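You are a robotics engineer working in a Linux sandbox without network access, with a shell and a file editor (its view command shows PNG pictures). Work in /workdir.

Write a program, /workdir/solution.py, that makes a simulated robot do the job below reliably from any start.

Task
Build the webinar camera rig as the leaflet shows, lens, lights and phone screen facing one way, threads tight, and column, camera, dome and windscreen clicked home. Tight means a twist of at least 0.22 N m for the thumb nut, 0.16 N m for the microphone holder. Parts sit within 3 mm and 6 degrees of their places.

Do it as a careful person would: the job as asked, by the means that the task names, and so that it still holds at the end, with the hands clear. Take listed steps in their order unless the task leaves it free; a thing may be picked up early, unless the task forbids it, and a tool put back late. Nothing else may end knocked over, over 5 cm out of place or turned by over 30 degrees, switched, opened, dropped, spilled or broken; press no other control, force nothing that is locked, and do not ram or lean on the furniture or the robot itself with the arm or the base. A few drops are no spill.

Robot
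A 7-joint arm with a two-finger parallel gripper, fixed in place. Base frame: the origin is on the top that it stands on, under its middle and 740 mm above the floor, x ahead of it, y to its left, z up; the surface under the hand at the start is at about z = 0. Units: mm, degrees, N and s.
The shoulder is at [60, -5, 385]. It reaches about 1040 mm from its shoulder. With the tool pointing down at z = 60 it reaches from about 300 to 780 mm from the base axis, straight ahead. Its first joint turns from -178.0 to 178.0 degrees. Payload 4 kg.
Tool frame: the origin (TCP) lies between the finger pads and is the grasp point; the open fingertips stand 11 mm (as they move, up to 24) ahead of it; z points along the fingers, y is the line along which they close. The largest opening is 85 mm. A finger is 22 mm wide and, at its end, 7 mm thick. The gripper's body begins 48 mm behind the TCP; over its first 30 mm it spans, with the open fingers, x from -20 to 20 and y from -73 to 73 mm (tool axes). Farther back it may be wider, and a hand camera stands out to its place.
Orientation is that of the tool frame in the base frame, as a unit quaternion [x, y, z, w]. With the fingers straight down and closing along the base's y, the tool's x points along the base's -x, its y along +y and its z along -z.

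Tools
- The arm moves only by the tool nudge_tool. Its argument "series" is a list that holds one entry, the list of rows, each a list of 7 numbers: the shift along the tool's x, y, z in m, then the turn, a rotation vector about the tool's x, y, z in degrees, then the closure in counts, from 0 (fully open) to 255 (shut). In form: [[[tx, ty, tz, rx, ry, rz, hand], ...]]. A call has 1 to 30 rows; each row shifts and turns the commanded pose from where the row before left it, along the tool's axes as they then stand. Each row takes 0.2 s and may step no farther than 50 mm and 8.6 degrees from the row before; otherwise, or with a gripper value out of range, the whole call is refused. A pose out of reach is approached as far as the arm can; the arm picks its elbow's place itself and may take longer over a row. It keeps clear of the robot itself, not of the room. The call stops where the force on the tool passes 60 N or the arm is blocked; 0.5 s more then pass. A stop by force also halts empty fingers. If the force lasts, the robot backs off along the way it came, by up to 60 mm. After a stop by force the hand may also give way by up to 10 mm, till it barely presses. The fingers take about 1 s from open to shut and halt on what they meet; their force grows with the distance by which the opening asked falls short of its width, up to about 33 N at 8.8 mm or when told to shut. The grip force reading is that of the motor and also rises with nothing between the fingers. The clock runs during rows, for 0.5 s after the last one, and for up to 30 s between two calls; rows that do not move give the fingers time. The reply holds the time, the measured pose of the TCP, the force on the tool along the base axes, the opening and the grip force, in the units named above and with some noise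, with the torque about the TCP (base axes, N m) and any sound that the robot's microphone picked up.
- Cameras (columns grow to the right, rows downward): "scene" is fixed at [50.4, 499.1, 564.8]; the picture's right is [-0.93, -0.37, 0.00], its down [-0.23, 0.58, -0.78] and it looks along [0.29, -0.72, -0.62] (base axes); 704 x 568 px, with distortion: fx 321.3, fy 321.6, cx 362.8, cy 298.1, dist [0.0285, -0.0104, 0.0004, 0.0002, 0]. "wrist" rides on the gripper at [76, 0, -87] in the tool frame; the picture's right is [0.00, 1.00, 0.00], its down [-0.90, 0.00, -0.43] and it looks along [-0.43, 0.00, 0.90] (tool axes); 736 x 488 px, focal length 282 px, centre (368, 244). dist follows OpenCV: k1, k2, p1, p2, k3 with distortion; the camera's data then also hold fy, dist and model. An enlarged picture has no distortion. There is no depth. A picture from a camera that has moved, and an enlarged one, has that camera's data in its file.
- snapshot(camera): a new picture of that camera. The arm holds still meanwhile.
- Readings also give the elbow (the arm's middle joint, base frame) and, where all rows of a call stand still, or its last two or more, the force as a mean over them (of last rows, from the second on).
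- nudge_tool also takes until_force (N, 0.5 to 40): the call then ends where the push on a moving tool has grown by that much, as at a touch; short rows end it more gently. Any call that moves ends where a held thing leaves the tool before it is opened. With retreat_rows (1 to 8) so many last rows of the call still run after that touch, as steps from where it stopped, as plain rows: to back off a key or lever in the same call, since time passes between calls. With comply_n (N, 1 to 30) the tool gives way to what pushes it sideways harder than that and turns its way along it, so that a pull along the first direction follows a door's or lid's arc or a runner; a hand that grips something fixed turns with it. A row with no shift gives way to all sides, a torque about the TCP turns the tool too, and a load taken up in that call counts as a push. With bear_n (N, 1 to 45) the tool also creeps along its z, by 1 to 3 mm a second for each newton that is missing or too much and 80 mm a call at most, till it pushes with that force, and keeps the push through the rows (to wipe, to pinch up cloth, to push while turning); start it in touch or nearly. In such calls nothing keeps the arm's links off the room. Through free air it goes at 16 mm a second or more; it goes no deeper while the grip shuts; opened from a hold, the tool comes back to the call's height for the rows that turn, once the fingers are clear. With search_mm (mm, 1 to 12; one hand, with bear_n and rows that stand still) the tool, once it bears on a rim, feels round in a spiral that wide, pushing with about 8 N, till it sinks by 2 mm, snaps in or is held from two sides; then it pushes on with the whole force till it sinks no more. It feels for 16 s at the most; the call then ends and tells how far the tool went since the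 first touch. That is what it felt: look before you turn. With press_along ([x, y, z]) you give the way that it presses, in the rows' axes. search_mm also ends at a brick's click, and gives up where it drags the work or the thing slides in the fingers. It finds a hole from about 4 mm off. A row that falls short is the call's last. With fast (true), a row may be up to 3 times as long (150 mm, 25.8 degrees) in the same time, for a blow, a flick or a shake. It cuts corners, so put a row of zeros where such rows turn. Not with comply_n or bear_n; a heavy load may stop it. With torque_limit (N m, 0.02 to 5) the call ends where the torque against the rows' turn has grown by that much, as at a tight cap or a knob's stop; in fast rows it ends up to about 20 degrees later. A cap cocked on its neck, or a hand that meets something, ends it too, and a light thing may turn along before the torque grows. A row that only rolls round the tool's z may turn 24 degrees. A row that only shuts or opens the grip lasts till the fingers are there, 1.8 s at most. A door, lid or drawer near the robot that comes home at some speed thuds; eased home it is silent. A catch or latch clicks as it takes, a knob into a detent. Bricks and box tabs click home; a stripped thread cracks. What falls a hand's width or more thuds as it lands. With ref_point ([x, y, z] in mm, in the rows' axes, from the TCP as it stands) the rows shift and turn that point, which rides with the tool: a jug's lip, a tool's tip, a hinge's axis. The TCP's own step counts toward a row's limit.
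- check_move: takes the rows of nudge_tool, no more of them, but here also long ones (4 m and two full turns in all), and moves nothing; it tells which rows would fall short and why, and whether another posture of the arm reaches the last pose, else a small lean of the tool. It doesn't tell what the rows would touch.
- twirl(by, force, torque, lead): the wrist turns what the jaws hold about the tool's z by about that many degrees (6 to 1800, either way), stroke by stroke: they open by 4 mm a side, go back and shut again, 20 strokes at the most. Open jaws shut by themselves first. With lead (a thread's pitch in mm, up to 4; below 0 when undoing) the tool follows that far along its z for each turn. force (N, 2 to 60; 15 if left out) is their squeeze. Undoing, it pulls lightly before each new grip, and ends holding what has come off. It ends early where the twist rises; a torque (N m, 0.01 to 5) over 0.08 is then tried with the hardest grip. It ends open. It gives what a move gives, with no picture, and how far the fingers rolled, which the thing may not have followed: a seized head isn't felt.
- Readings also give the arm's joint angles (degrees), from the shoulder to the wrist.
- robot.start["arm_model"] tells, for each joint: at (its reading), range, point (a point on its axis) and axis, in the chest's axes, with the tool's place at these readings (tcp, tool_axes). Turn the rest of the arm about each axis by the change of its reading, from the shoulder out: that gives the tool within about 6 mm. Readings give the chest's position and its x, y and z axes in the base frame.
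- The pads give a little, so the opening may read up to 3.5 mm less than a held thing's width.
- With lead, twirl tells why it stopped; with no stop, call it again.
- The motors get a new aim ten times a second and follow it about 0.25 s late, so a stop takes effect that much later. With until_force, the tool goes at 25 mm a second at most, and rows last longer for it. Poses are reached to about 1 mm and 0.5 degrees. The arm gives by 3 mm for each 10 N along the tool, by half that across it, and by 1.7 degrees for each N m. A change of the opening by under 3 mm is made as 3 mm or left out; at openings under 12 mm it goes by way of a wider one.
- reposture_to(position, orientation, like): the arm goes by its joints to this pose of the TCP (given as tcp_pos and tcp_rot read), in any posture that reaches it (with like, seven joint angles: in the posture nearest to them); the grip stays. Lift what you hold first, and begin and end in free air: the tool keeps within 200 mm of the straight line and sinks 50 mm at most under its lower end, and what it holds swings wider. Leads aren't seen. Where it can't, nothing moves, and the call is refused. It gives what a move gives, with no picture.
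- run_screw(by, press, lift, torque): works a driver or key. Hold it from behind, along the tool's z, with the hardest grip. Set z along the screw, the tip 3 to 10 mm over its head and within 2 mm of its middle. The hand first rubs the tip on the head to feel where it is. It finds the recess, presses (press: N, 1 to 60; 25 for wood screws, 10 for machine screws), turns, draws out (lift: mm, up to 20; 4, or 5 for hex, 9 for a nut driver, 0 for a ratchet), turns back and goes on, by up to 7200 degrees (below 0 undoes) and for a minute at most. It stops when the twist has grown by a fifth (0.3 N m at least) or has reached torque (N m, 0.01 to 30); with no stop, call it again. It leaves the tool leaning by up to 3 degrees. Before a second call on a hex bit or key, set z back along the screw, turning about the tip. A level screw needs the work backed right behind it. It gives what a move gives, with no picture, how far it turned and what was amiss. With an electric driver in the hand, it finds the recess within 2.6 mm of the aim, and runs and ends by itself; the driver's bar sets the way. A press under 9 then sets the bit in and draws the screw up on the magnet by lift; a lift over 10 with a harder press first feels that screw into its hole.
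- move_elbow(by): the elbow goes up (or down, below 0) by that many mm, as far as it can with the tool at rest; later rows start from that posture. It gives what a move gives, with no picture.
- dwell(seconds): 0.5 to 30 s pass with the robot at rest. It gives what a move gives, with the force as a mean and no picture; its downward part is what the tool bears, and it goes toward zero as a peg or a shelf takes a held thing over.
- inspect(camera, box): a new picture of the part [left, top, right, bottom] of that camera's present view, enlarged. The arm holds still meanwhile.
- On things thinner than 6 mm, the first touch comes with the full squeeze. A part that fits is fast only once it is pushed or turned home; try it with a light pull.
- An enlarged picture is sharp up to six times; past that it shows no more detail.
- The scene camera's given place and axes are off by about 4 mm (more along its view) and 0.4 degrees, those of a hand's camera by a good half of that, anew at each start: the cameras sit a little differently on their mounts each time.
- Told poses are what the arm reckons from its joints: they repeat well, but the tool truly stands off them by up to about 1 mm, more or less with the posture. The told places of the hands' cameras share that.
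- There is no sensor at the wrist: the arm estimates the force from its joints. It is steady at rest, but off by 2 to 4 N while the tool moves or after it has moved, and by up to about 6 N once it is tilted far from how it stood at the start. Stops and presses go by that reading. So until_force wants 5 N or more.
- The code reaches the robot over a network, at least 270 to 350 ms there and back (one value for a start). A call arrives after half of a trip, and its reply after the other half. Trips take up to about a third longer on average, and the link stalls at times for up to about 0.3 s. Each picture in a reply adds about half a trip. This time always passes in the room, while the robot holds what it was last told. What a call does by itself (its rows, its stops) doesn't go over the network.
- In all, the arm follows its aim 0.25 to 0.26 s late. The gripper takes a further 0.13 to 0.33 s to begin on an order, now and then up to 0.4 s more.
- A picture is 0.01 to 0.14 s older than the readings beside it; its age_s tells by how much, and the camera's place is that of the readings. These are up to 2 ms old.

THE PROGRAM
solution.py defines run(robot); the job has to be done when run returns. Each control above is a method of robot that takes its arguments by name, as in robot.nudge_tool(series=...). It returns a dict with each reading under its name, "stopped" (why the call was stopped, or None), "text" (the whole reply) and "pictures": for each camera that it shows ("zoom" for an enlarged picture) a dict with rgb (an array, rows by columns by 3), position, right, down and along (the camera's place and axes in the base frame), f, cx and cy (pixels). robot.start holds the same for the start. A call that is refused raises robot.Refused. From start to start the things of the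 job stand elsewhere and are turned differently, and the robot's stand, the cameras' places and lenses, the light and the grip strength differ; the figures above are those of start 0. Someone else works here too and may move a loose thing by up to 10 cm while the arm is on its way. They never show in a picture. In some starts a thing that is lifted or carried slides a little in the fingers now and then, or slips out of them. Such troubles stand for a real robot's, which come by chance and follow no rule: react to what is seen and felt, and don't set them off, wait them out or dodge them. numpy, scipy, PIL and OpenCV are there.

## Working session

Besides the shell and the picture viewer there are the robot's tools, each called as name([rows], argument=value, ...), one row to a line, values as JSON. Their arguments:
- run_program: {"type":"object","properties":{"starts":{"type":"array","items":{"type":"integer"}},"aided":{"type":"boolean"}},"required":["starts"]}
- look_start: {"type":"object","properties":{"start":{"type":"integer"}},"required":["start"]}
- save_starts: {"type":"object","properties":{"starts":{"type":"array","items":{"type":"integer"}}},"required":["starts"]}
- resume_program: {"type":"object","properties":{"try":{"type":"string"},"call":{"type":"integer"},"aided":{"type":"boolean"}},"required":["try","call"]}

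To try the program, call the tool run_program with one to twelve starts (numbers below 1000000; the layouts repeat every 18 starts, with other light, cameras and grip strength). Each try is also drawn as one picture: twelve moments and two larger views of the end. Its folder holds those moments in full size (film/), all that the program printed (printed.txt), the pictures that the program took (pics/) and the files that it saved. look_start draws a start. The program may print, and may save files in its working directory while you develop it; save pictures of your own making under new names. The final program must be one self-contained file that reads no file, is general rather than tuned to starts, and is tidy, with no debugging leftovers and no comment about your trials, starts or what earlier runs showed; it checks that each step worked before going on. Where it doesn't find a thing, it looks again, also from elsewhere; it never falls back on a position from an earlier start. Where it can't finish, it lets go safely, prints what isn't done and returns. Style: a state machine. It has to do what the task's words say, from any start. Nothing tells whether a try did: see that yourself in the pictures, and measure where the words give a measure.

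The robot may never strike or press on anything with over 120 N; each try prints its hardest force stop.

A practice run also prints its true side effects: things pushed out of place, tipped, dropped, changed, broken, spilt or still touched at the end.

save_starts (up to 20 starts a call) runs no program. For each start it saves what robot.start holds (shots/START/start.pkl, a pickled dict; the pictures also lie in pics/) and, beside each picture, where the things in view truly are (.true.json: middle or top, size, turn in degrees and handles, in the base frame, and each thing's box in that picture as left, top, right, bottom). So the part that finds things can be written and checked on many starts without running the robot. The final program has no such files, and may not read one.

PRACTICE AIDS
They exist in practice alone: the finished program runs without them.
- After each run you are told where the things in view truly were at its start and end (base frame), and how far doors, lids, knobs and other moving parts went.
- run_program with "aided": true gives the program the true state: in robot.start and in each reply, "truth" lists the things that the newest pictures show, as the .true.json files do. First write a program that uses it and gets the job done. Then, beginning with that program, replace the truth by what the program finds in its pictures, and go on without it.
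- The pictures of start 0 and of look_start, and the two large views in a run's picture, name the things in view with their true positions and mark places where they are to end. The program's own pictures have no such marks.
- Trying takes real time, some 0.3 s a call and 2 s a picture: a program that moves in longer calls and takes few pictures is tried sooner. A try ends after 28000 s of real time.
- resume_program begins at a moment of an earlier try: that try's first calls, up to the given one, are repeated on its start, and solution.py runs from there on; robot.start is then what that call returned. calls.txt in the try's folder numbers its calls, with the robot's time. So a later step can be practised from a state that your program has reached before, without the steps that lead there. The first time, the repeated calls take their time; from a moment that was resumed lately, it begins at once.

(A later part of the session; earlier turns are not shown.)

```bash
cd /workdir && cat src/f_search.py src/g_arm.py src/h_room.py
```

```text
# ------------------------------------------------- what pictures say of poses

# Hue, its tolerance and the least saturation, all against the grey of the mat.
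HUES = {"red": (-8, 24, 0.45), "orange": (-54, 15, 0.6), "yellow": (-82, 14, 0.55), "green": (-141, 20, 0.3),
        "teal": (177, 20, 0.3), "blue": (123, 25, 0.25), "pink": (10, 40, 0.12), "wood": (-55, 22, 0.24)}


def ramp(values, low, high):
    return np.clip((values - low) / (high - low), 0, 1)


def paint_evidence(tones, paint):
    """From -1 to 1, how much each pixel speaks for the paint."""
    light, red, blue = tones.mean(-1), tones[..., 0] - tones[..., 1], tones[..., 2] - tones[..., 1]
    chroma = np.hypot(red, blue)
    grey = ramp(chroma, 0.3, 0.16)
    if paint in HUES:
        hue, tolerance, least = HUES[paint]
        off = np.abs((np.degrees(np.arctan2(blue, red)) - hue + 180) % 360 - 180)
        return 2 * ramp(off, 1.3 * tolerance, 0.7 * tolerance) * ramp(chroma, 0.8 * least, 1.2 * least) - 1
    if paint in ("black", "foot"):
        return 1.7 * ramp(chroma, 0.45, 0.25) * ramp(2 * np.minimum(blue, 0.12) - light, 0.1, 0.55) - 0.9
    if paint == "metal":
        return grey * (0.6 + 0.8 * ramp(np.abs(light), 0.12, 0.5)) - 0.7
    if paint == "white":
        return 2 * grey * ramp(light, 0.2, 0.5) - 1
    if paint == "paper":
        return 1.6 * grey * ramp(light, 0.05, 0.35) - 0.6
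    if paint == "lamp":
        return 2 * ramp(tones[..., 1], 0.05, 0.45) * ramp(red, 0.45, 0.3) - 1
    if paint == "cream":
        return 1.6 * ramp(red, 0.2, 0.1) * ramp(light - blue, 0.1, 0.35) * ramp(chroma, 0.5, 0.35) - 0.8
    return 0.8 * grey - 0.5


class Evidence:
    """A view's maps of paints and of edge directions, at any blur."""

    def __init__(self, view, grey, distance):
        self.view, self.maps = view, {}
        self.level = int(np.clip(np.log2(view.f / distance / 1.4), 0, 2))
        self.per_mm = view.f / distance / 2 ** self.level
        self.free = self.halved(view.free, self.level)
        self.grey = grey.astype(np.float32)
        self.forget()

    def forget(self):
        """Drops what was made for the last search."""
        self.maps = {key: value for key, value in self.maps.items() if key == ("edges", 0)}
        self.open = cv2.copyMakeBorder(self.free, 1, 1, 1, 1, cv2.BORDER_CONSTANT)

    def explain(self, shape, T, filled=True):
        """Takes the pixels of a known thing, or only its outlines, out of all scores."""
        for outline in shape.outlines:
            pixels, depth = self.view.project(apply(T, outline))
            if depth.min() > 10:
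                hull = cv2.convexHull(np.clip(8 * (pixels / 2 ** self.level + 1), -1e6, 1e6).astype(np.int32))
                cv2.polylines(self.open, [hull], True, 0, int(2 * self.per_mm) + 1, shift=3)
                if filled:
                    cv2.fillConvexPoly(self.open, hull, 0, shift=3)

    @staticmethod
    def halved(image, times):
        for _ in range(times):
            image = cv2.pyrDown(image)
        return image

    def paints(self, names):
        tones = np.log(self.halved(self.view.rgb.astype(np.float32), self.level) + 4) - self.grey
        return [paint_evidence(tones, paint) * self.free for paint in names]

    def edges(self, over_grain=False):
        """Thin edges as vectors of twice their angle, so that texture cancels out when blurred."""
        tones = self.view.tones(self.level)
        self.view.cache.clear()
        dx, dy = (cv2.Sobel(tones, -1, *order, scale=1 / 8) for order in ((1, 0), (0, 1)))
        dx, dy = (2 * d - d.mean(-1, keepdims=True) for d in (dx, dy))
        field = np.dstack([np.mean(dx * dx - dy * dy, -1), np.mean(2 * dx * dy, -1)])
        power = np.linalg.norm(field, axis=-1) + 1e-9
        half = np.arctan2(field[..., 1], field[..., 0]) / 2
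        grid = np.dstack(np.meshgrid(*map(np.arange, power.shape[::-1])))
        step = np.dstack([np.cos(half), np.sin(half)])
        crest = (power >= sample(power, grid + step)) & (power > sample(power, grid - step))
        if over_grain:
            slope = 2000 * np.sqrt(power)
            crest = crest * ramp(slope / np.maximum(cv2.medianBlur(np.uint8(np.minimum(slope, 255)), 21), 1), 2.2, 3.5)
        return -field * (crest / (power + 0.028 ** 2))[..., None]

    def crests(self):
        """The pixels that lie on edges, and the vectors of these."""
        field = self.edges(over_grain=True)
        rows, columns = np.nonzero(np.linalg.norm(field, axis=-1) > 0.12)
        return np.column_stack([columns, rows]) * 2.0 ** self.level, field[rows, columns]

    def account(self, shape, T, blockers=()):
        """How many mm of the picture's edges a pose explains, less those that would run across its faces."""
        view, index = self.view, edges_in_view(shape, T, self.view, blockers, 2000)
        if len(index) < 6:
            return 0.0
        runs = shape.edge[index, None] + shape.tangent[index, None] * spread(-0.5, 0.5, 1 / 7)[:, None] * shape.gap
        runs, depth = view.project(apply(T, runs))
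        (pixels, field), per_mm = self.crests, view.f / np.median(depth)
        near = np.all((pixels > runs.min((0, 1)) - per_mm) & (pixels < runs.max((0, 1)) + per_mm), 1)
        pixels, field = pixels[near], field[near]
        gap, nearest = KDTree(runs.reshape(-1, 2)).query(pixels)
        gap, (dx, dy) = gap / per_mm, unit(runs[:, -1] - runs[:, 0])[nearest // 7].T
        explained = np.maximum(field[:, 0] * (dx * dx - dy * dy) + field[:, 1] * 2 * dx * dy, 0) * ramp(gap, 1.0, 0.4)
        back = inverse(T)
        places, on_face = shape.hits(apply(back, view.eye + 2 * depth.max() * view.rays(pixels)), apply(back, view.eye))
        on_face[on_face] = view.shows(apply(T, places[on_face]), blockers)
        crossing = np.sum(field ** 2, 1) * on_face * ramp(gap, 0.7, 1.3)
        return (explained.sum() - crossing.sum()) * 2 ** self.level / per_mm

    def blurred(self, what, mm):
        """The map of the edges or of some paints, one under the other, and its pixels per pixel of the view."""
        if what == "open":
            return self.open, self.open.shape[::-1], 0.5 ** self.level
        if (what, 0) not in self.maps:
            self.maps[what, 0] = [m.astype(np.float16) for m in (
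                [self.edges() * self.free[..., None]] if what == "edges" else self.paints(what))]
        if (what, mm) not in self.maps:
            self.maps = {key: value for key, value in self.maps.items() if key[0] != what or key[1] == 0}
            sigma = max(mm * self.per_mm, 0.8)
            times = int(max(np.log2(sigma), 0))
            maps = [self.halved(m.astype(np.float32), times) for m in self.maps[what, 0]]
            maps = [cv2.GaussianBlur(m, (0, 0), 0.85 * sigma / 2 ** times) for m in maps]
            gain = 2.5 * sigma if what == "edges" else 1
            maps = [cv2.copyMakeBorder(m * np.float32(gain), 1, 1, 1, 1, cv2.BORDER_CONSTANT) for m in maps]
            self.maps[what, mm] = np.vstack(maps), maps[0].shape[1::-1], 0.5 ** (self.level + times)
        return self.maps[what, mm]

    def read(self, what, mm, flat, layer=0):
        """The map's values at points given on the camera's unit plane."""
        image, size, scale = self.blurred(what, mm)
        x, y = (np.clip(flat[k] * np.float32(self.view.f * scale) + np.float32(self.view.centre[k] * scale + 1),
                        0, size[k] - 1) for k in (0, 1))
        return cv2.remap(image, x, y + layer * size[1], cv2.INTER_LINEAR)

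    def score(self, shape, poses, mm, stride=1):
        """How well the shape at each pose explains the picture's edges and paints, and what share of it is seen."""
        edge, tangent, skin, paint, length, area = shape.looks
        seen = inverse(self.view.camera) @ poses
        sight = np.argmax((inverse(seen)[:, :3, 3] - shape.middle) @ SIGHTS.T, 1)
        rot, pos = seen[:, :3, :3].astype(np.float32), seen[:, :3, 3:].astype(np.float32)

        def turned(points):
            return np.moveaxis(rot @ np.swapaxes(points[sight, ::stride], 1, 2), 1, 0)

        def flattened(points):
            p = turned(points) + np.moveaxis(pos, 1, 0)
            return p[:2] / np.maximum(p[2], 1)

        skin, edge = flattened(skin), flattened(edge)
        paints = self.read(tuple(shape.paints), 0.6 * mm, skin, paint[sight, ::stride]) * self.read("open", 0, skin)
        shown = self.read("open", 0, edge)
        edges = (self.along_edges(edge, turned(tangent), mm) - 0.1) * shown
        return edges.mean(1) * length[sight] + 0.5 * paints.mean(1) * area[sight], shown.mean(1)

    def along_edges(self, flat, way, mm):
        """How well points that run some way (in the camera's axes) lie on the picture's edges."""
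        dx, dy = way[:2] - flat * way[2]
        field = self.read("edges", mm, flat)
        along = (field[..., 0] * (dx * dx - dy * dy) + field[..., 1] * 2 * dx * dy) / (dx * dx + dy * dy + 1e-6)
        return np.clip(along, -0.3, 1)


def rough_mount(views):
    """The shift of the camera on its mount that puts the open fingers where the pictures show them."""
    pads = PadLines()
    shifts = np.array(list(itertools.product(np.arange(-6, 6.1, 0.6), np.arange(-6, 6.1, 0.6), range(-10, 11))))
    points = np.moveaxis(apply(inverse(EYE), pads.edge) - shifts[:, None], 2, 0).astype(np.float32)
    way = (pads.tangent @ EYE[:3, :3]).T[:, None]
    merit = 0
    for view in views:
        evidence = Evidence(view, np.zeros(3), 200)
        evidence.free = np.ones_like(evidence.free)
        merit = merit + evidence.along_edges(points[:2] / points[2], way, 0.8).mean(1)
    return np.r_[shifts[merit.argmax()], 0, 0, 0]


def scores(shape, poses, evidence, mm, stride=1):
    """The mean score in the views that show each pose; it counts for less where these are few."""
    batches = np.array_split(poses, len(poses) // 3000 + 1)
    total, shown = np.hstack([np.sum([e.score(shape, batch, mm, stride) for e in evidence], 0) for batch in batches])
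    return total / np.sqrt((shown + 0.01) * np.maximum(shown, min(len(evidence), 2.5)))


def distinct(shape, poses, merits, count, apart):
    """The best poses of which no two are alike."""
    order = np.argsort(-merits)[:400 * count]
    marks = apply(poses[order], np.array([shape.middle, shape.middle + Z * shape.radius, shape.middle + Y * shape.radius]))
    marks = marks[:, :2] if shape.round else marks
    left, chosen = np.ones(len(order), bool), []
    while left.any() and len(chosen) < count:
        k = left.argmax()
        chosen.append(order[k])
        left &= np.linalg.norm(marks - marks[k], axis=2).max(1) > apart
    return poses[chosen]


def evolve(shape, poses, rate, schedule, freedom=np.eye(6), brood=40):
    """Improves each pose by random steps; the schedule lists blur and step, in mm. `rate` takes poses and blur."""
    random = np.random.default_rng(0)
    rows = np.arange(len(poses))
    for blur, step in schedule:
        steps = random.normal(size=(len(poses), brood, 6)) * (random.random((len(poses), brood, 6)) < 0.55)
        steps *= step * random.uniform(0.3, 1.2, (len(poses), brood, 1))
        steps[:, 0] = 0
        steps = (steps @ freedom).reshape(-1, 6)
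        parents = np.repeat(poses, brood, 0)
        young = moved(turned_about(parents, apply(parents, shape.middle[None])[:, 0], steps[:, 3:] * 1.4 / shape.radius),
                      steps[:, :3])
        merits = rate(young, blur).reshape(-1, brood)
        poses = young.reshape(-1, brood, 4, 4)[rows, merits.argmax(1)]
    return poses, merits.max(1)


def standings(ups, step, round_shape):
    """Orientations with each of the shape's directions `ups` pointing up, turned all round in steps."""
    found = []
    for up in ups:
        yaws = np.arange(0, 360, 360 if round_shape and abs(up[2]) > 0.99 else step)
        found.append(turn(Z, yaws) @ pose(Rotation.from_rotvec(swing(up, Z)).as_matrix()))
    return np.concatenate(found)


# -------------------------------------------------------------- kinematics

def about_z(a):
    c, s, o = np.cos(a), np.sin(a), np.zeros_like(a)
    return np.stack([c, -s, o, s, c, o, o, o, o + 1], -1).reshape(a.shape + (3, 3))


def about_y(a):
    c, s, o = np.cos(a), np.sin(a), np.zeros_like(a)
    return np.stack([c, o, s, o, o + 1, o, -s, o, c], -1).reshape(a.shape + (3, 3))


def wrapped(a):
    return (a + 180) % 360 - 180


class Kinematics:
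    """The arm as a shoulder, an elbow and a wrist; joint angles in degrees."""

    SWIVELS = np.array([0, -15, 15, -30, 30, -50, 50])

    def __init__(self, start):
        model = start["arm_model"]
        self.limits = np.array(model["range"], float)
        self.points = np.array(model["point"], float) + start["chest position"]
        self.axes = unit(np.array(model["axis"], float))
        self.tool = pose(Rotation.from_matrix(np.transpose(model["tool_axes"])).as_matrix(),
                         np.add(model["tcp"], start["chest position"]))
        self.tool, self.points, self.axes = self.forward(-np.array(model["at"]))
        self.shoulder = np.r_[self.points[0, :2], self.points[1, 2]]
        heights = np.r_[self.points[[1, 3, 5], 2], self.tool[2, 3]]
        self.upper, self.fore, self.hand = np.diff(heights)

    def forward(self, q):
        """The tool's pose, and a point on each joint's axis with that axis."""
        turns = Rotation.from_rotvec(self.axes * np.asarray(q)[:, None], degrees=True).as_matrix()
        rot, pos, points, axes = np.eye(3), np.zeros(3), [], []
        for point, axis, step in zip(self.points, self.axes, turns):
            points.append(rot @ point + pos)
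            axes.append(rot @ axis)
            pos = pos + rot @ (point - step @ point)
            rot = rot @ step
        return pose(rot, pos) @ self.tool, np.array(points), np.array(axes)

    def postures(self, tools):
        """For each tool pose, joint angles at several elbow places and both wrist bends, with their costs."""
        wrist = tools[:, :3, 3] - self.hand * tools[:, :3, 2] - self.shoulder
        span = np.linalg.norm(wrist, axis=1)[:, None, None]
        line = unit(wrist)[:, None]
        foot = (self.upper ** 2 - self.fore ** 2 + span ** 2) / (2 * span)
        up = unit(Z - line[..., 2:] * line)
        swivel = np.radians(self.SWIVELS)[:, None]
        elbow = foot * line + np.sqrt(np.maximum(self.upper ** 2 - foot ** 2, 0)) * (
            np.cos(swivel) * up + np.sin(swivel) * np.cross(line, up))
        q1, q2 = np.arctan2(elbow[..., 1], elbow[..., 0]), np.radians(angle(elbow, Z))
        rot = about_z(q1) @ about_y(q2)
        fore = np.einsum("nmji,nmj->nmi", rot, unit(wrist[:, None] - elbow))
        q3, q4 = -np.arctan2(fore[..., 1], fore[..., 0]), np.radians(angle(fore, Z))
        rest = np.swapaxes(rot @ about_z(-q3) @ about_y(q4), -1, -2) @ (tools[:, None, :3, :3] @ self.tool[:3, :3].T)
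        q = np.degrees(np.stack([q1, q2, q3, q4, -np.arctan2(rest[..., 1, 2], rest[..., 0, 2]),
                                 np.radians(angle(rest[..., 2], Z)), -np.arctan2(rest[..., 2, 1], -rest[..., 2, 0])], -1))
        q = np.concatenate([q, wrapped(q * [1, 1, 1, 1, 1, -1, 1] + [0, 0, 0, 0, 180, 0, 180])], 1)
        cost = self.strain(q) + np.tile(np.square(self.SWIVELS / 50), 2)
        return q, np.where(span[:, 0] < self.upper + self.fore - 3, cost, np.inf)

    def play(self, q):
        """How far each joint is from its nearer stop."""
        return np.minimum(q - self.limits[:, 0], self.limits[:, 1] - q)

    def strain(self, q):
        """How awkward a posture is: near a stop, stretched out, or with the wrist straight or bent back."""
        room = self.play(q)
        cost = np.sum(np.square(np.maximum(1 - room / [20, 15, 20, 30, 25, 14, 25], 0)), -1) * 3
        cost += 3 * np.square(np.maximum(1 - np.abs(q[..., 5]) / 25, 0)) + 1.5 * (q[..., 5] < 0)
        return np.where(room.min(-1) > 2, cost, np.inf)

    def follow(self, q, tools):
        """The joint angles that the arm goes through along a path, moving least; None if it can't."""
        path, least = [], np.minimum(self.play(q) - 1, 2)
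        for goal in tools:
            for _ in range(8):
                now, points, axes = self.forward(q)
                error = np.r_[(goal[:3, 3] - now[:3, 3]) / 300,
                              Rotation.from_matrix(goal[:3, :3] @ now[:3, :3].T).as_rotvec()]
                if np.abs(error).max() < 0.002:
                    break
                J = np.hstack([np.cross(axes, now[:3, 3] - points) / 300, axes]).T
                q = q + np.clip(np.degrees(J.T @ np.linalg.solve(J @ J.T + 1e-4 * np.eye(6), error)), -20, 20)
            else:
                return None
            if np.any(self.play(q) < least):
                return None
            path.append(q)


# -------------------------------------------------------------- clearances

STAND = Shape(Box((-95, 125), (-135, 220), (0, 112), "robot"), rod(36, 112, 900, "robot").at(-55, 170),
              rod(50, 112, 330, "robot").at(60, 0), gap=14, skin_gap=14)
MAT_RIM = gather(MAT.pieces[0].edges(3))[0]
MAT_RIM = MAT_RIM[MAT_RIM[:, 2] == BOARD_TOP]


@functools.lru_cache(200)
def hand_boxes(narrow, wide, sweep=0.0, padding=0.0):
    """The room that the hand takes at all openings in a range and on its way in, as middles and half sizes."""
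    low = np.array([[box.low for box in finger_boxes(o) + BODY_BOXES] for o in (narrow, wide)]).min(0)
    high = np.array([[box.high for box in finger_boxes(o) + BODY_BOXES] for o in (narrow, wide)]).max(0)
    extra = padding * (high[:, 2:] < fingertip(wide) - 20)
    low, high = low - extra - sweep * Z, high + extra
    return (low + high) / 2, (high - low) / 2


def box_gaps(points, boxes):
    middles, halves = boxes
    return np.max(np.abs(points[:, None] - middles) - halves, -1)


class Room:
    """What stands in the arm's way: the desk, the board and clouds of points on all else."""

    def __init__(self, board, things):
        self.to_board = inverse(board)
        clouds = [apply(T, shape.cloud) for shape, T in things]
        self.fixed = np.vstack(clouds) if clouds else np.zeros((0, 3))
        self.cloud = np.vstack([self.fixed, STAND.cloud, apply(board, MAT_RIM)])
        self.tall = self.fixed[self.fixed[:, 2] > 70][::3]

    def ground(self, points, border=0.0):
        local = apply(self.to_board, points)
        return BOARD_TOP * np.all(np.abs(local[..., :2]) < BOARD_HALF + border, -1)

    def room_gap(self, points, border=6.0):
        """How far points stay above the ground and within the space that belongs to the job."""
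        local = apply(self.to_board, points)
        sideways = np.minimum(JOB_HALF_WIDTH - np.abs(local[..., 0]), JOB_BACK - local[..., 1])
        return np.minimum(points[..., 2] - self.ground(points, border), sideways).min(-1, initial=999)

    def near(self, points, margin):
        low, high = points.min(0) - margin, points.max(0) + margin
        cloud = self.cloud[self.cloud[:, 2] > low[2]]
        return cloud[np.all((cloud > low) & (cloud < high), 1)]

    def hand_gaps(self, tools, boxes):
        """The hand's height over the ground, for many tool poses at once."""
        return self.room_gap(apply(tools, (boxes[0][:, None] + boxes[1][:, None] * CORNERS).reshape(-1, 3)), 1)

    def hand_gap(self, tool, boxes, enough=20):
        corners = apply(tool, (boxes[0][:, None] + boxes[1][:, None] * CORNERS).reshape(-1, 3))
        local = apply(inverse(tool), self.near(corners, enough))
        local = local[(local[:, 2] < 25 + enough) & ((np.abs(local[:, 0]) < 20 + enough) | (local[:, 2] < enough - 83))]
        return min(box_gaps(local, boxes).min(initial=enough), enough)

    def thing_gap(self, shape, T, enough=20):
        corners = apply(T, shape.box())
        local = apply(inverse(T), self.near(corners, enough))
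        local = local[np.all((local > shape.low - enough) & (local < shape.high + enough), 1)]
        return min(shape.body.distance(local).min(initial=enough), enough)

    def arm_gap(self, joints):
        """How far the upper arm and the forearm stay from things; joints as Kinematics.forward gives them."""
        gap = self.room_gap(joints[[3, 5]]) - 55
        for a, b in ((joints[1], joints[3]), (joints[3], joints[5])):
            share = np.clip((self.tall - a) @ (b - a) / ((b - a) @ (b - a)), 0, 1)
            gap = min(gap, np.linalg.norm(self.tall - a - share[:, None] * (b - a), axis=1).min(initial=999) - 55)
        return gap
```

```bash
cd /workdir && cat src/i_motion.py src/j_finding.py
```

```text
# ------------------------------------------------------------------ motion

class Trouble(Exception):
    """A step didn't go as it should."""


class NoWay(Trouble):
    """The arm finds no way from where it is."""


def densify(waypoints, mm=25.0, degrees=7.0):
    path = []
    for A, B in zip(waypoints, waypoints[1:]):
        count = int(max(np.linalg.norm(B[:3, 3] - A[:3, 3]) / mm, turn_between(A, B) / degrees)) + 1
        path.extend(blend(A, B, np.arange(1, count + 1) / count))


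def closure_for(opening):
    return int(np.clip(round(255 * (1 - opening / FULL_OPENING)), 0, 255))


class Arm:
    """The robot's controls, in poses of the base frame."""

    def __init__(self, robot):
        self.robot, self.kin, self.mount = robot, Kinematics(robot.start), Mount()
        self.closure, self.load, self.sounds = 0, None, set()
        self.entered = False
        self.note(robot.start)
        self.home = self.tool

    def note(self, reply):
        self.reply = reply
        self.tool = pose(Rotation.from_quat(reply["tcp_rot"]).as_matrix(), reply["tcp_pos"])
        self.q = np.array(reply["joint angles"], float)
        self.opening, self.force = reply["opening"], np.array(reply["ft_force"], float)
        return reply

    def call(self, control, **arguments):
        try:
            reply = getattr(self.robot, control)(**arguments)
        except self.robot.Refused as refusal:
            raise Trouble(f"{control} was refused: {refusal}") from None
        self.sounds.update(re.findall(r"\w+", " ".join(re.findall(r"heard: (.*)", reply["text"]))))
        if "tcp_pos" in reply:
            self.note(reply)
        if self.load and "left the tool" in (reply.get("stopped") or ""):
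            raise Trouble("the part has left the fingers")
        return reply

    def glide(self, path, **options):
        """Moves through the poses, one row each; ends early at a stop."""
        rows, before = [], self.tool
        for T in path:
            step = inverse(before) @ T
            rows.append([*(step[:3, 3] / 1000).tolist(),
                         *Rotation.from_matrix(step[:3, :3]).as_rotvec(degrees=True).tolist(), self.closure])
            before = T
        for first in range(0, len(rows), 30):
            if self.call("nudge_tool", series=[rows[first:first + 30]], **options)["stopped"]:
                break
        return self.reply

    def straight(self, *goals, mm=25.0, **options):
        return self.glide(densify([self.tool, *goals], mm), **options)

    def settle(self, goal, mm=0.3, degrees=0.35, tries=3):
        for _ in range(tries):
            if np.linalg.norm(goal[:3, 3] - self.tool[:3, 3]) < mm and turn_between(goal, self.tool) < degrees:
                break
            self.straight(goal)

    def grip(self, opening):
        self.closure = closure_for(opening)
        return self.glide([self.tool])

    def enter(self, tool):
        """Goes the last stretch to a pose among things, feeling its way at the end."""
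        self.entered = True
        self.straight(tool @ shift(z=-22))
        self.straight(tool, until_force=9)

    def leave(self):
        self.straight(self.tool @ BACK, mm=15)
        self.entered = False

    def twirl(self, torque):
        """Screws down what is between the fingers; gives the reason why that stopped, if any."""
        stop = self.call("twirl", by=1800, force=20, torque=torque, lead=THREAD_PITCH)["stopped"]
        self.closure = closure_for(self.opening)
        return stop or ""

    def bear(self, newtons, rows=8, **options):
        """Presses straight down."""
        return self.glide([self.tool] * rows, bear_n=newtons, press_along=(-self.tool[2, :3]).tolist(), **options)

    def ease_off(self):
        """Takes the load off the tool, so that it doesn't spring forward when it lets go."""
        load = self.force[2]
        if load > 3:
            self.straight(moved(self.tool, 0.25 * (load - 2) * Z))

    def gaps(self, room, tools, postures):
        boxes = hand_boxes(round(self.opening), round(self.opening))
        gaps = room.hand_gaps(tools, boxes)
        for k, (tool, q) in enumerate(zip(tools, postures)):
            gaps[k] = min(gaps[k], room.hand_gap(tool, boxes), room.arm_gap(self.kin.forward(q)[1]))
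            if self.load:
                shape, T = self.load[0], tool @ self.load[1]
                gaps[k] = min(gaps[k], room.thing_gap(shape, T), room.room_gap(apply(T, shape.cloud[::3])))
        return gaps

    def is_clear(self, room, tools, postures):
        """Away from its two ends a path has to keep well off everything."""
        gaps = self.gaps(room, tools, postures)
        steps = np.linalg.norm(np.diff(tools[:, :2, 3], axis=0), axis=1) + 2 * turn_between(tools[1:], tools[:-1])
        way = np.r_[0, np.cumsum(steps)]
        needed = np.minimum(min(gaps[0], 3) - 1 + 0.12 * way, min(gaps[-1], 3) - 1 + 0.12 * (way[-1] - way))
        return bool(np.all(gaps >= np.minimum(needed, 15)))

    def raised(self, tool, height, righting):
        """The pose, lifted to a height, turned downward by some degrees and drawn in as far as the arm's reach asks."""
        down = swing(tool[:3, 2], -Z) * min(1, righting / (angle(tool[:3, 2], -Z) + 1e-6))
        T = moved(turned_about(tool, tool[:3, 3], down), max(0, height - tool[2, 3]) * Z)
        wrist = T[:3, 3] - self.kin.hand * T[:3, 2] - self.kin.shoulder
        reach = max(self.kin.upper + self.kin.fore - 15, np.linalg.norm(wrist - T[:3, 3] + tool[:3, 3]))
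        excess = np.linalg.norm(wrist[:2]) - np.sqrt(max(reach ** 2 - wrist[2] ** 2, 1))
        return moved(T, -max(excess, 0) * unit(wrist * (1, 1, 0)))

    def crossing(self, start, end, q_end):
        """A straight way between two poses on which the tool turns as it would going by the joints."""
        count = int(max(np.abs(q_end - self.q).max() / 7, np.linalg.norm(end[:3, 3] - start[:3, 3]) / 40)) + 1
        shares = np.linspace(0, 1, count + 1)
        path = np.array([self.kin.forward(self.q + s * (q_end - self.q))[0] for s in shares])
        path[:, :3, :3] = blend(np.eye(4), end @ inverse(path[-1]), shares)[:, :3, :3] @ path[:, :3, :3]
        path[:, :3, 3] = start[:3, 3] + shares[:, None] * (end[:3, 3] - start[:3, 3])
        return list(path[1:])

    def ends(self, goal, then):
        """Postures at the goal from which the path `then` can be followed, the handiest first."""
        postures, costs = (a[0] for a in self.kin.postures(goal[None]))
        costs = costs + np.abs(postures - self.q).max(1) / 150
        found = []
        for k in np.argsort(costs)[:np.isfinite(costs).sum()]:
            path = self.kin.follow(postures[k], [goal, *then])
            if path is not None:
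                found.append(path[0])
            if len(found) == 3:
                break
        return found

    def travel(self, goal, room, then=(), floor=0):
        """Goes to a pose by the lowest clear way, if any, in a posture that also serves the path `then`."""
        ends = self.ends(goal, then)
        lowest = max(min(self.tool[2, 3], goal[2, 3]), floor)
        heights = [lowest] + [h for h in range(70, 480, 40) if h > lowest + 15]
        tilt = max(angle(T[:3, 2], -Z) for T in (self.tool, goal))
        rightings = [degrees for degrees in (0, 30, 70) if degrees < tilt + 15]
        for by_joints, righting, q_end in itertools.product((False, True), rightings, ends):
            for height in heights:
                start, end = self.raised(self.tool, height, righting), self.raised(goal, height, righting)
                going = self.travel_by_joints if by_joints else self.travel_by_rows
                if going(start, end, goal, q_end, room, then):
                    if self.reply["stopped"] or np.linalg.norm(goal[:3, 3] - self.tool[:3, 3]) > 6:
                        raise Trouble(f"the arm fell short on its way ({self.reply['stopped']})")
                    return True
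        return False

    def withdraw(self, room):
        """Goes back to where the arm began, high over everything."""
        for _ in range(3):
            if self.travel(self.home, room, floor=OVER_ALL_PARTS):
                break
            self.straight(self.raised(self.tool @ shift(z=-15), self.tool[2, 3] + 40, 15), until_force=8)

    def travel_by_rows(self, start, end, goal, q_end, room, then):
        waypoints = [self.tool, start, *self.crossing(start, end, q_end), goal]
        path = np.array([self.tool, *densify(waypoints)])
        postures = self.kin.follow(self.q, [*path, *then])
        if postures is None or np.abs(postures[:, 2]).max() > max(abs(self.q[2]), abs(q_end[2])) + 35:
            return False
        bend = np.abs(postures[:, 5])
        if bend.min() < min(10, bend[0] - 1, bend[-1] - 1) or not self.is_clear(room, path, postures):
            return False
        rows = thinned(path, *((35, 7) if self.load else (48, 8.4)))
        self.glide([*rows, goal, goal])
        return True

    def travel_by_joints(self, start, end, goal, q_end, room, then):
        up, down = np.array([self.tool, *densify([self.tool, start])]), densify([end, goal])
        rising, falling = self.kin.follow(self.q, up), self.kin.follow(q_end, [*down[::-1], end])
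        if rising is None or falling is None:
            return False
        count = int(np.abs(falling[-1] - rising[-1]).max() / 4) + 2
        between = np.linspace(rising[-1], falling[-1], count)
        tools = np.array([self.kin.forward(q)[0] for q in between])
        if tools[:, 2, 3].min() < min(start[2, 3], end[2, 3]) - 40 or not self.is_clear(
                room, np.concatenate([up, tools, down]), np.concatenate([rising, between, falling[-2::-1]])):
            return False
        if not np.allclose(start, self.tool):
            self.straight(start, mm=35)
        try:
            self.call("reposture_to", position=end[:3, 3].tolist(), like=falling[-1].tolist(),
                      orientation=Rotation.from_matrix(end[:3, :3]).as_quat().tolist())
        except Trouble:
            return False
        if not self.reply["stopped"]:
            self.straight(goal, goal, goal, mm=35)
        return True

    def view_from(self, tool):
        """A view without a picture, to tell what the hand camera would see."""
        eye = tool @ EYE
        blank = dict(self.robot.start["pictures"]["wrist"], position=eye[:3, 3], right=eye[:3, 0], down=eye[:3, 1],
                     along=eye[:3, 2])
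        return View(blank, tool, self.opening, self.mount)

    def photograph(self, points=None, tiles=1):
        """A picture; if points are given an enlarged one of these, joined from up to so many tiles."""
        if points is None:
            return View(self.call("snapshot", camera="wrist")["pictures"]["wrist"], self.tool, self.opening, self.mount)
        whole = self.view_from(self.tool)
        pixels = np.clip(whole.project(points)[0], 0, whole.size)
        low, high = pixels.min(0), pixels.max(0)
        grids = [np.array(g) for g in itertools.product((1, 2, 3), repeat=2) if g[0] * g[1] <= tiles]
        zooms = [min(6.0, *(whole.size * (0.92 * g + 0.08) / np.maximum(high - low, 1))) for g in grids]
        best = int(np.argmax([zoom - 0.05 * g.prod() for zoom, g in zip(zooms, grids)]))
        grid, size = grids[best], np.minimum(np.ceil(whole.size / zooms[best]), whole.size)
        extent = np.minimum(size * (0.92 * grid + 0.08), whole.size)
        corner = np.clip((low + high - extent) / 2, 0, whole.size - extent)
        pictures = []
        for cell in itertools.product(*map(range, grid)):
            at = np.floor(corner + (extent - size) * cell / np.maximum(grid - 1, 1))
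            reply = self.call("inspect", camera="wrist", box=[int(v) for v in (*at, *(at + size))])
            pictures.append(reply["pictures"]["zoom"])
        return View(joined(pictures), self.tool, self.opening, self.mount)


def thinned(path, mm, degrees):
    """The path after its first pose, in rows that are as long as is allowed."""
    steps = np.maximum(np.linalg.norm(np.diff(path[:, :3, 3], axis=0), axis=1) / mm,
                       turn_between(path[1:], path[:-1]) / degrees)
    way = np.r_[0, np.cumsum(steps + 1e-6)]
    rows = []
    for mark in np.linspace(0, way[-1], int(way[-1]) + 2)[1:]:
        k = min(np.searchsorted(way, mark), len(way) - 1)
        rows.append(blend(path[k - 1], path[k], [(mark - way[k - 1]) / (way[k] - way[k - 1])])[0])
    return rows


def joined(pictures):
    """One picture from overlapping tiles, their exposures evened out."""
    if len(pictures) == 1:
        return pictures[0]
    centres = np.array([(p["cx"], p["cy"]) for p in pictures])
    height, width = pictures[0]["rgb"].shape[:2]
    size = tuple(int(v) for v in np.ptp(centres, axis=0) + (width, height))
    feather = np.minimum.outer(*(np.minimum(np.arange(n), np.arange(n)[::-1]) + 0.01 for n in (height, width)))
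    total, weights = np.zeros((size[1], size[0], 3), np.float32), np.zeros(size[::-1], np.float32)
    for picture, centre in zip(pictures, centres):
        place = np.column_stack([np.eye(2), centres.max(0) - centre])
        tile = cv2.warpAffine(picture["rgb"].astype(np.float32), place, size, borderMode=cv2.BORDER_REPLICATE)
        weight = cv2.warpAffine(feather.astype(np.float32), place, size)
        both = (weight > 1) & (weights > 1)
        if both.any():
            tile *= np.median((total[both] / weights[both, None] + 1) / (tile[both] + 1), axis=0)
        total += tile * weight[..., None]
        weights += weight
    rgb = np.clip(total / np.maximum(weights, 1e-6)[..., None], 0, 255)
    return dict(pictures[0], rgb=rgb, cx=centres[:, 0].max(), cy=centres[:, 1].max())


def downward_tools(arm, room, point):
    """Tool poses that point straight down at a point, the handiest first."""
    tools = pose(None, point) @ turn(Z, np.arange(0, 360, 15)) @ turn(Y, 180)
    postures, costs = arm.kin.postures(tools)
    costs = np.min(costs + np.abs(postures - arm.q).max(2) / 150, 1)
    boxes = hand_boxes(round(arm.opening), round(arm.opening), sweep=STAND_OFF)
    gaps = np.array([room.hand_gap(moved(tool, 4 * Z), boxes, 8) for tool in tools])
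    costs += 6 * np.square(1 - gaps / 8)
    return tools[np.argsort(costs)[:min(np.isfinite(costs).sum(), 6)]]


def choose_vantage(arm, room, points, distance, earlier=(), steepest=50):
    """Tool poses from which the hand camera sees the points, and from another side than before."""
    target, rays = points.mean(0), sphere_points(260)
    rays = rays[angle(rays, -Z) < steepest]
    aim = unit(np.array([0, -0.3, 1]))
    eyes = np.array([turned_about(pose(None, target), target, swing(aim, ray)) for ray in rays])
    eyes = (eyes[:, None] @ turn(aim, np.arange(0, 360, 20)) @ pose(None, -distance * aim)).reshape(-1, 4, 4)
    tools = eyes @ inverse(EYE)
    postures, costs = arm.kin.postures(tools)
    costs = costs + np.abs(postures - arm.q).max(2) / 90 + turn_between(tools, arm.tool)[:, None] / 120
    sight = unit(eyes[:, :3, 3] - target)
    cost = costs.min(1) + np.square(angle(sight, Z) / (45 if earlier else 22)) + np.square(angle(tools[:, :3, 2], -Z) / 70)
    for eye in earlier:
        cost += 8 * np.square(np.maximum(1 - angle(sight, eye - target) / 48, 0))
    blank = arm.view_from(inverse(EYE))
    pixels = blank.project(apply(inverse(eyes), (points[:, None] + points).reshape(-1, 3) / 2))[0]
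    cost += 25 * (1 - np.mean(blank.in_frame(pixels) * sample(blank.free, pixels), 1))
    for k in np.argsort(cost)[:min(np.isfinite(cost).sum(), 200)]:
        clear_from = min(np.linalg.norm(points - target, axis=1).max() + 25, 0.9 * distance)
        line = target + np.linspace(clear_from, distance, 16)[:, None] * sight[k]
        if np.linalg.norm(room.near(line, 25)[::4, None] - line, axis=2).min(initial=99) < 16:
            continue
        if arm.gaps(room, tools[k:k + 1], postures[k, [costs[k].argmin()]])[0] >= 18:
            yield tools[k]


# ----------------------------------------------------------- finding things

def tilts(*degrees):
    return [np.array([np.sin(a), 0, np.cos(a)]) for a in np.radians(degrees)]


ANY_WAY_UP = [X, -X, Y, -Y, Z, -Z, *sphere_points(30)]
# For each kind: the paint that gives it away, and its directions that may point up when it lies about.
CLUES = {
    "holder": ("teal", tilts(0, 25, 90, 155, 180)), "column": (None, tilts(0, 86)),
    "crossbar": ("blue", [Z, -Z]), "washer": ("white", tilts(0, 25, 90)), "nut": ("orange", tilts(0, 25, 90)),
    "camera": ("black", ANY_WAY_UP), "dome": ("red", tilts(0, 70, 90, 110, 180)), "light": ("black", ANY_WAY_UP),
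    "diffuser": ("cream", [Z, Y, X]), "cradle": ("green", ANY_WAY_UP), "microphone": (None, tilts(0, 70, 90, 105, 180)),
    "phone": (None, [Z, Y, -Y]), "windscreen": ("yellow", tilts(0, 25, 70, 90, 110, 180)),
}
COARSE_TO_FINE = [(4, 5), (4, 4), (2.5, 3), (2.5, 3), (2.5, 2), (1.5, 2), (1.5, 1.5), (1.5, 1)]
FINE = [(1.5, 2), (1.5, 1.5), (1.5, 1), (0.8, 1), (0.8, 0.7), (0.8, 0.5), (0.8, 0.3)]


class Relief:
    """A height map of the desk with the known things on it."""

    CELL, CORNER, SIZE = 2.0, np.array([-600, -300]), (300, 600)

    def __init__(self, board, things):
        self.to_board = inverse(board)
        heights = np.zeros(self.SIZE, np.float32)
        for shape, T in [(MAT, board), *things]:
            own = np.zeros_like(heights)
            points = apply(self.to_board @ T, shape.cloud)
            cells = np.clip(((points[:, :2] - self.CORNER) / self.CELL).round().astype(int), 0, np.array(self.SIZE[::-1]) - 1)
            np.maximum.at(own, (cells[:, 1], cells[:, 0]), points[:, 2])
            span = int(shape.skin_gap / self.CELL) + 2 | 1
            heights = np.maximum(heights, cv2.morphologyEx(own, cv2.MORPH_CLOSE, np.ones((span, span))))
        self.low, self.high = cv2.erode(heights, np.ones((3, 3))), cv2.dilate(heights, np.ones((3, 3)))

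    def under(self, points, heights):
        cells = (apply(self.to_board, points)[..., :2] - self.CORNER) / self.CELL
        return sample(heights, cells)

    def rest(self, shape, turns, spots, most):
        """Up to so many poses that are turned so, have their middles over the spots, and lie on what is there."""
        turns = moved(turns, -apply(turns, shape.middle[None])[:, 0] * (1, 1, 0))
        points = apply(turns, shape.edge[::len(shape.edge) // 40 + 1])
        random, found = np.random.default_rng(0), []
        for spot in spots * (1, 1, 0):
            pick = random.permutation(len(turns))[:most // len(spots) + 1]
            heights = np.max(self.under(points[pick] + spot, self.low) - points[pick, :, 2], 1)
            found.append(moved(turns[pick], spot + heights[:, None] * Z))
        return np.concatenate(found)

    def misfit(self, shape, poses):
        """A penalty for poses that sink into what is there, or float over it."""
        points = apply(poses, shape.edge[::len(shape.edge) // 70 + 1])
        sunk = np.clip(self.under(points, self.low) - points[..., 2] - 1.5, 0, 10).mean(1)
        afloat = np.clip((points[..., 2] - self.under(points, self.high)).min(1) - 3, 0, 15)
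        return 0.25 * sunk + 0.015 * afloat


def mat_grey(view, board, usual):
    """The mat's colour in a view, which tells its exposure and its cast."""
    pixels = np.dstack(np.meshgrid(*(np.arange(6, n, 12) for n in view.size))).reshape(-1, 2)
    pixels = pixels[view.free[pixels[:, 1], pixels[:, 0]] > 0]
    tones = np.log(cv2.blur(view.rgb, (5, 5))[pixels[:, 1], pixels[:, 0]] + 4.0)
    spots = np.abs(apply(inverse(board @ shift(0, 45)), view.on_plane(pixels, BOARD_TOP))[:, :2])
    on_mat = np.all(np.abs(apply(inverse(board), view.on_plane(pixels, BOARD_TOP))[:, :2]) < BOARD_HALF, 1)
    on_mat &= np.any(spots > (140, 90), 1)
    casts = tones - tones.mean(1, keepdims=True)
    if usual is not None:
        on_mat &= np.linalg.norm(casts - usual, axis=1) < 0.08
    if on_mat.sum() < 150:
        return (USUAL_CAST if usual is None else usual) + np.percentile(tones.mean(1), 55)
    return np.median(casts[on_mat], 0) + np.percentile(tones[on_mat].mean(1), 60)


USUAL_CAST = np.array([0.13, 0.0, -0.13])


def votes_for(paint, points, evidence):
    """How much the views speak for the paint at each point."""
    votes = shown = 0
    for e in evidence:
        local = apply(inverse(e.view.camera), points)
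        flat = (local[:, :2] / np.maximum(local[:, 2:], 1)).T[:, :, None].astype(np.float32)
        reads = np.hstack([[e.read((paint,), 4, part), e.read("open", 0, part)] for part in np.array_split(flat, 8, 1)])
        votes, shown = votes + (reads[0] * reads[1])[:, 0], shown + reads[1, :, 0]
    return votes / (shown + 0.7)


def search(kind, evidence, relief, spots, seeds=(), blockers=()):
    """The likeliest pose of a part that rests at one of the spots, and its agreement with the pictures."""
    shape, (paint, ups) = SHAPES[kind], CLUES[kind]
    spots = np.column_stack([spots[:, :2], relief.under(spots[None], relief.low)[0]])
    spots[(spots[:, 2] > 24) & (spots[:, 2] < 140), 2] = 24
    if paint:
        middles = spots + Z * np.clip(np.min(shape.high - shape.low) / 1.5, 0, 22)
        votes = votes_for(paint, middles, evidence)
        if kind == "light":
            votes = np.maximum(votes, votes_for("lamp", middles, evidence) - 0.3)
        spots = spots[np.argsort(-votes)[:int(shape.radius ** 2 / (3 if paint == "black" else 12)) + 25]]
    turns = standings(ups, np.clip(700 / shape.radius, 9, 24), shape.round)
    poses = relief.rest(shape, turns, spots, 160000)
    poses = poses[np.argsort(-scores(shape, poses, evidence, 4, stride=3))[:12000]]
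    rate, upright = rating(shape, evidence, relief), poses[:, 2, 2] > 0.95
    poses = np.concatenate([distinct(shape, group, rate(group, 4), count, 0.3 * shape.radius)
                            for group, count in ((poses[upright][:1000], 8), (poses[~upright][:4000], 28)) if len(group)])
    poses, merits = evolve(shape, poses, rate, COARSE_TO_FINE)
    poses = np.array([*distinct(shape, poses, merits, 8, 0.2 * shape.radius), *seeds])
    poses, merits = evolve(shape, poses, rate, FINE)
    rivals = [*distinct(shape, poses, merits, 3, 0.2 * shape.radius), *half_turns(shape, poses[merits.argmax()]) * 2]
    poses, merits = evolve(shape, np.array(rivals), rate, COARSE_TO_FINE[2:5] + FINE)
    rivals = distinct(shape, poses[merits > merits.max() - 0.4], merits[merits > merits.max() - 0.4], 6, 0.2 * shape.radius)
    views = [e.view for e in evidence]
    fits = np.array([refine(shape, T, views, (1.5, 1), leeway(1.5, 4), blockers=blockers, most=200) for T in rivals])
    T = fits[np.argmax(supports(shape, fits, views, blockers) + 0.25 * rate(fits, 1.5))]
    T = refine(shape, T, views, (1, 0.7), leeway(1.5, 4), blockers=blockers)
    return T, agreement(shape, T, views, blockers)


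def rating(shape, evidence, relief):
    return lambda poses, blur: scores(shape, poses, evidence, blur) - relief.misfit(shape, poses) + 0.02 * poses[:, 2, 2]


def half_turns(shape, T):
    """The poses that look much like this one."""
    centre = pose(None, shape.skin.mean(0))
    return [T @ centre @ turn(axis, 180) @ inverse(centre) for axis in ([X] if shape.round else [X, Y, Z])]


def straightened(picture):
    """A picture of the fixed camera as a view without distortion."""
    if "dist" in picture:
        lens, plain = (np.array([[picture["f"], 0, picture["cx"] - 0.5], [0, fy, picture["cy"] - 0.5], [0, 0, 1]])
                       for fy in (picture["fy"], picture["f"]))
        picture = dict(picture, rgb=cv2.undistort(picture["rgb"], lens, np.array(picture["dist"], float), None, plain))
    return View(picture, None, None, Mount())


ON_THE_LEVEL = np.diag([1, 1, 0, 0, 0, 1.0])
LANDMARKS = [(SHAPES["crossbar"], HOMES["crossbar"][0]), (SHAPES["base"], BASE_ON_BOARD), (RACK, np.eye(4))]


def find_board(views, near=None):
    """The board's pose and its score, by the crossbar, the base, the mat and the rack on it."""
    def rate(boards, blur):
        return sum(scores(shape, boards @ T, evidence, blur) for shape, T in [*LANDMARKS, (MAT, np.eye(4))])

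    if near is not None:
        evidence = [Evidence(v, mat_grey(v, near, None), np.linalg.norm(v.eye - near[:3, 3])) for v in views]
        boards, merits = evolve(SHAPES["base"], np.array([near] * 4), rate, [(6, 9), (6, 6), *COARSE_TO_FINE], ON_THE_LEVEL)
        return boards[merits.argmax()], merits.max()
    evidence = [Evidence(v, USUAL_CAST + np.log(np.median(v.rgb) + 4), 600) for v in views]
    spots = np.array([(x, y, 25) for x in range(-900, 901, 10) for y in range(-900, 901, 10) if 200 < np.hypot(x, y) < 950])
    spots = spots[np.argsort(-votes_for("blue", spots, evidence))[:350]] - 5 * Z
    bars = (pose(None, spots)[:, None] @ turn(Z, np.arange(0, 360, 6))).reshape(-1, 4, 4)
    boards = bars @ inverse(HOMES["crossbar"][0])
    boards = boards[np.argsort(-scores(SHAPES["crossbar"], bars, evidence, 9, stride=3))[:3000]]
    boards = distinct(SHAPES["base"], boards, rate(boards, 9), 12, 40)
    boards, merits = evolve(SHAPES["base"], boards, rate, [(9, 9), (9, 7), (6, 6), (6, 4), (4, 4), (4, 3)], ON_THE_LEVEL)
    return boards[merits.argmax()], merits.max()


def find_leaflet(evidence, middle, extent):
    """The leaflet's pose and its score; it stands within some mm of a pose of its lower edge."""
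    shape, offsets = SHAPES["leaflet"], np.arange(-extent, extent + 1, 15)
    places = np.array([middle @ shift(x, y) for x in offsets for y in offsets])
    poses = (places[:, None] @ turn(Z, np.arange(-45, 46, 5)) @ LEAFLET_LEAN).reshape(-1, 4, 4)

    def rate(tried, blur):
        return scores(shape, tried, evidence, blur)

    poses = distinct(shape, poses, scores(shape, poses, evidence, 9, stride=2), 5, 30)
    poses, merits = evolve(shape, poses, rate, [(9, 10), (9, 7), (6, 6), (6, 4), (4, 4), (4, 3)], ON_THE_LEVEL)
    return poses[merits.argmax()], merits.max()
```

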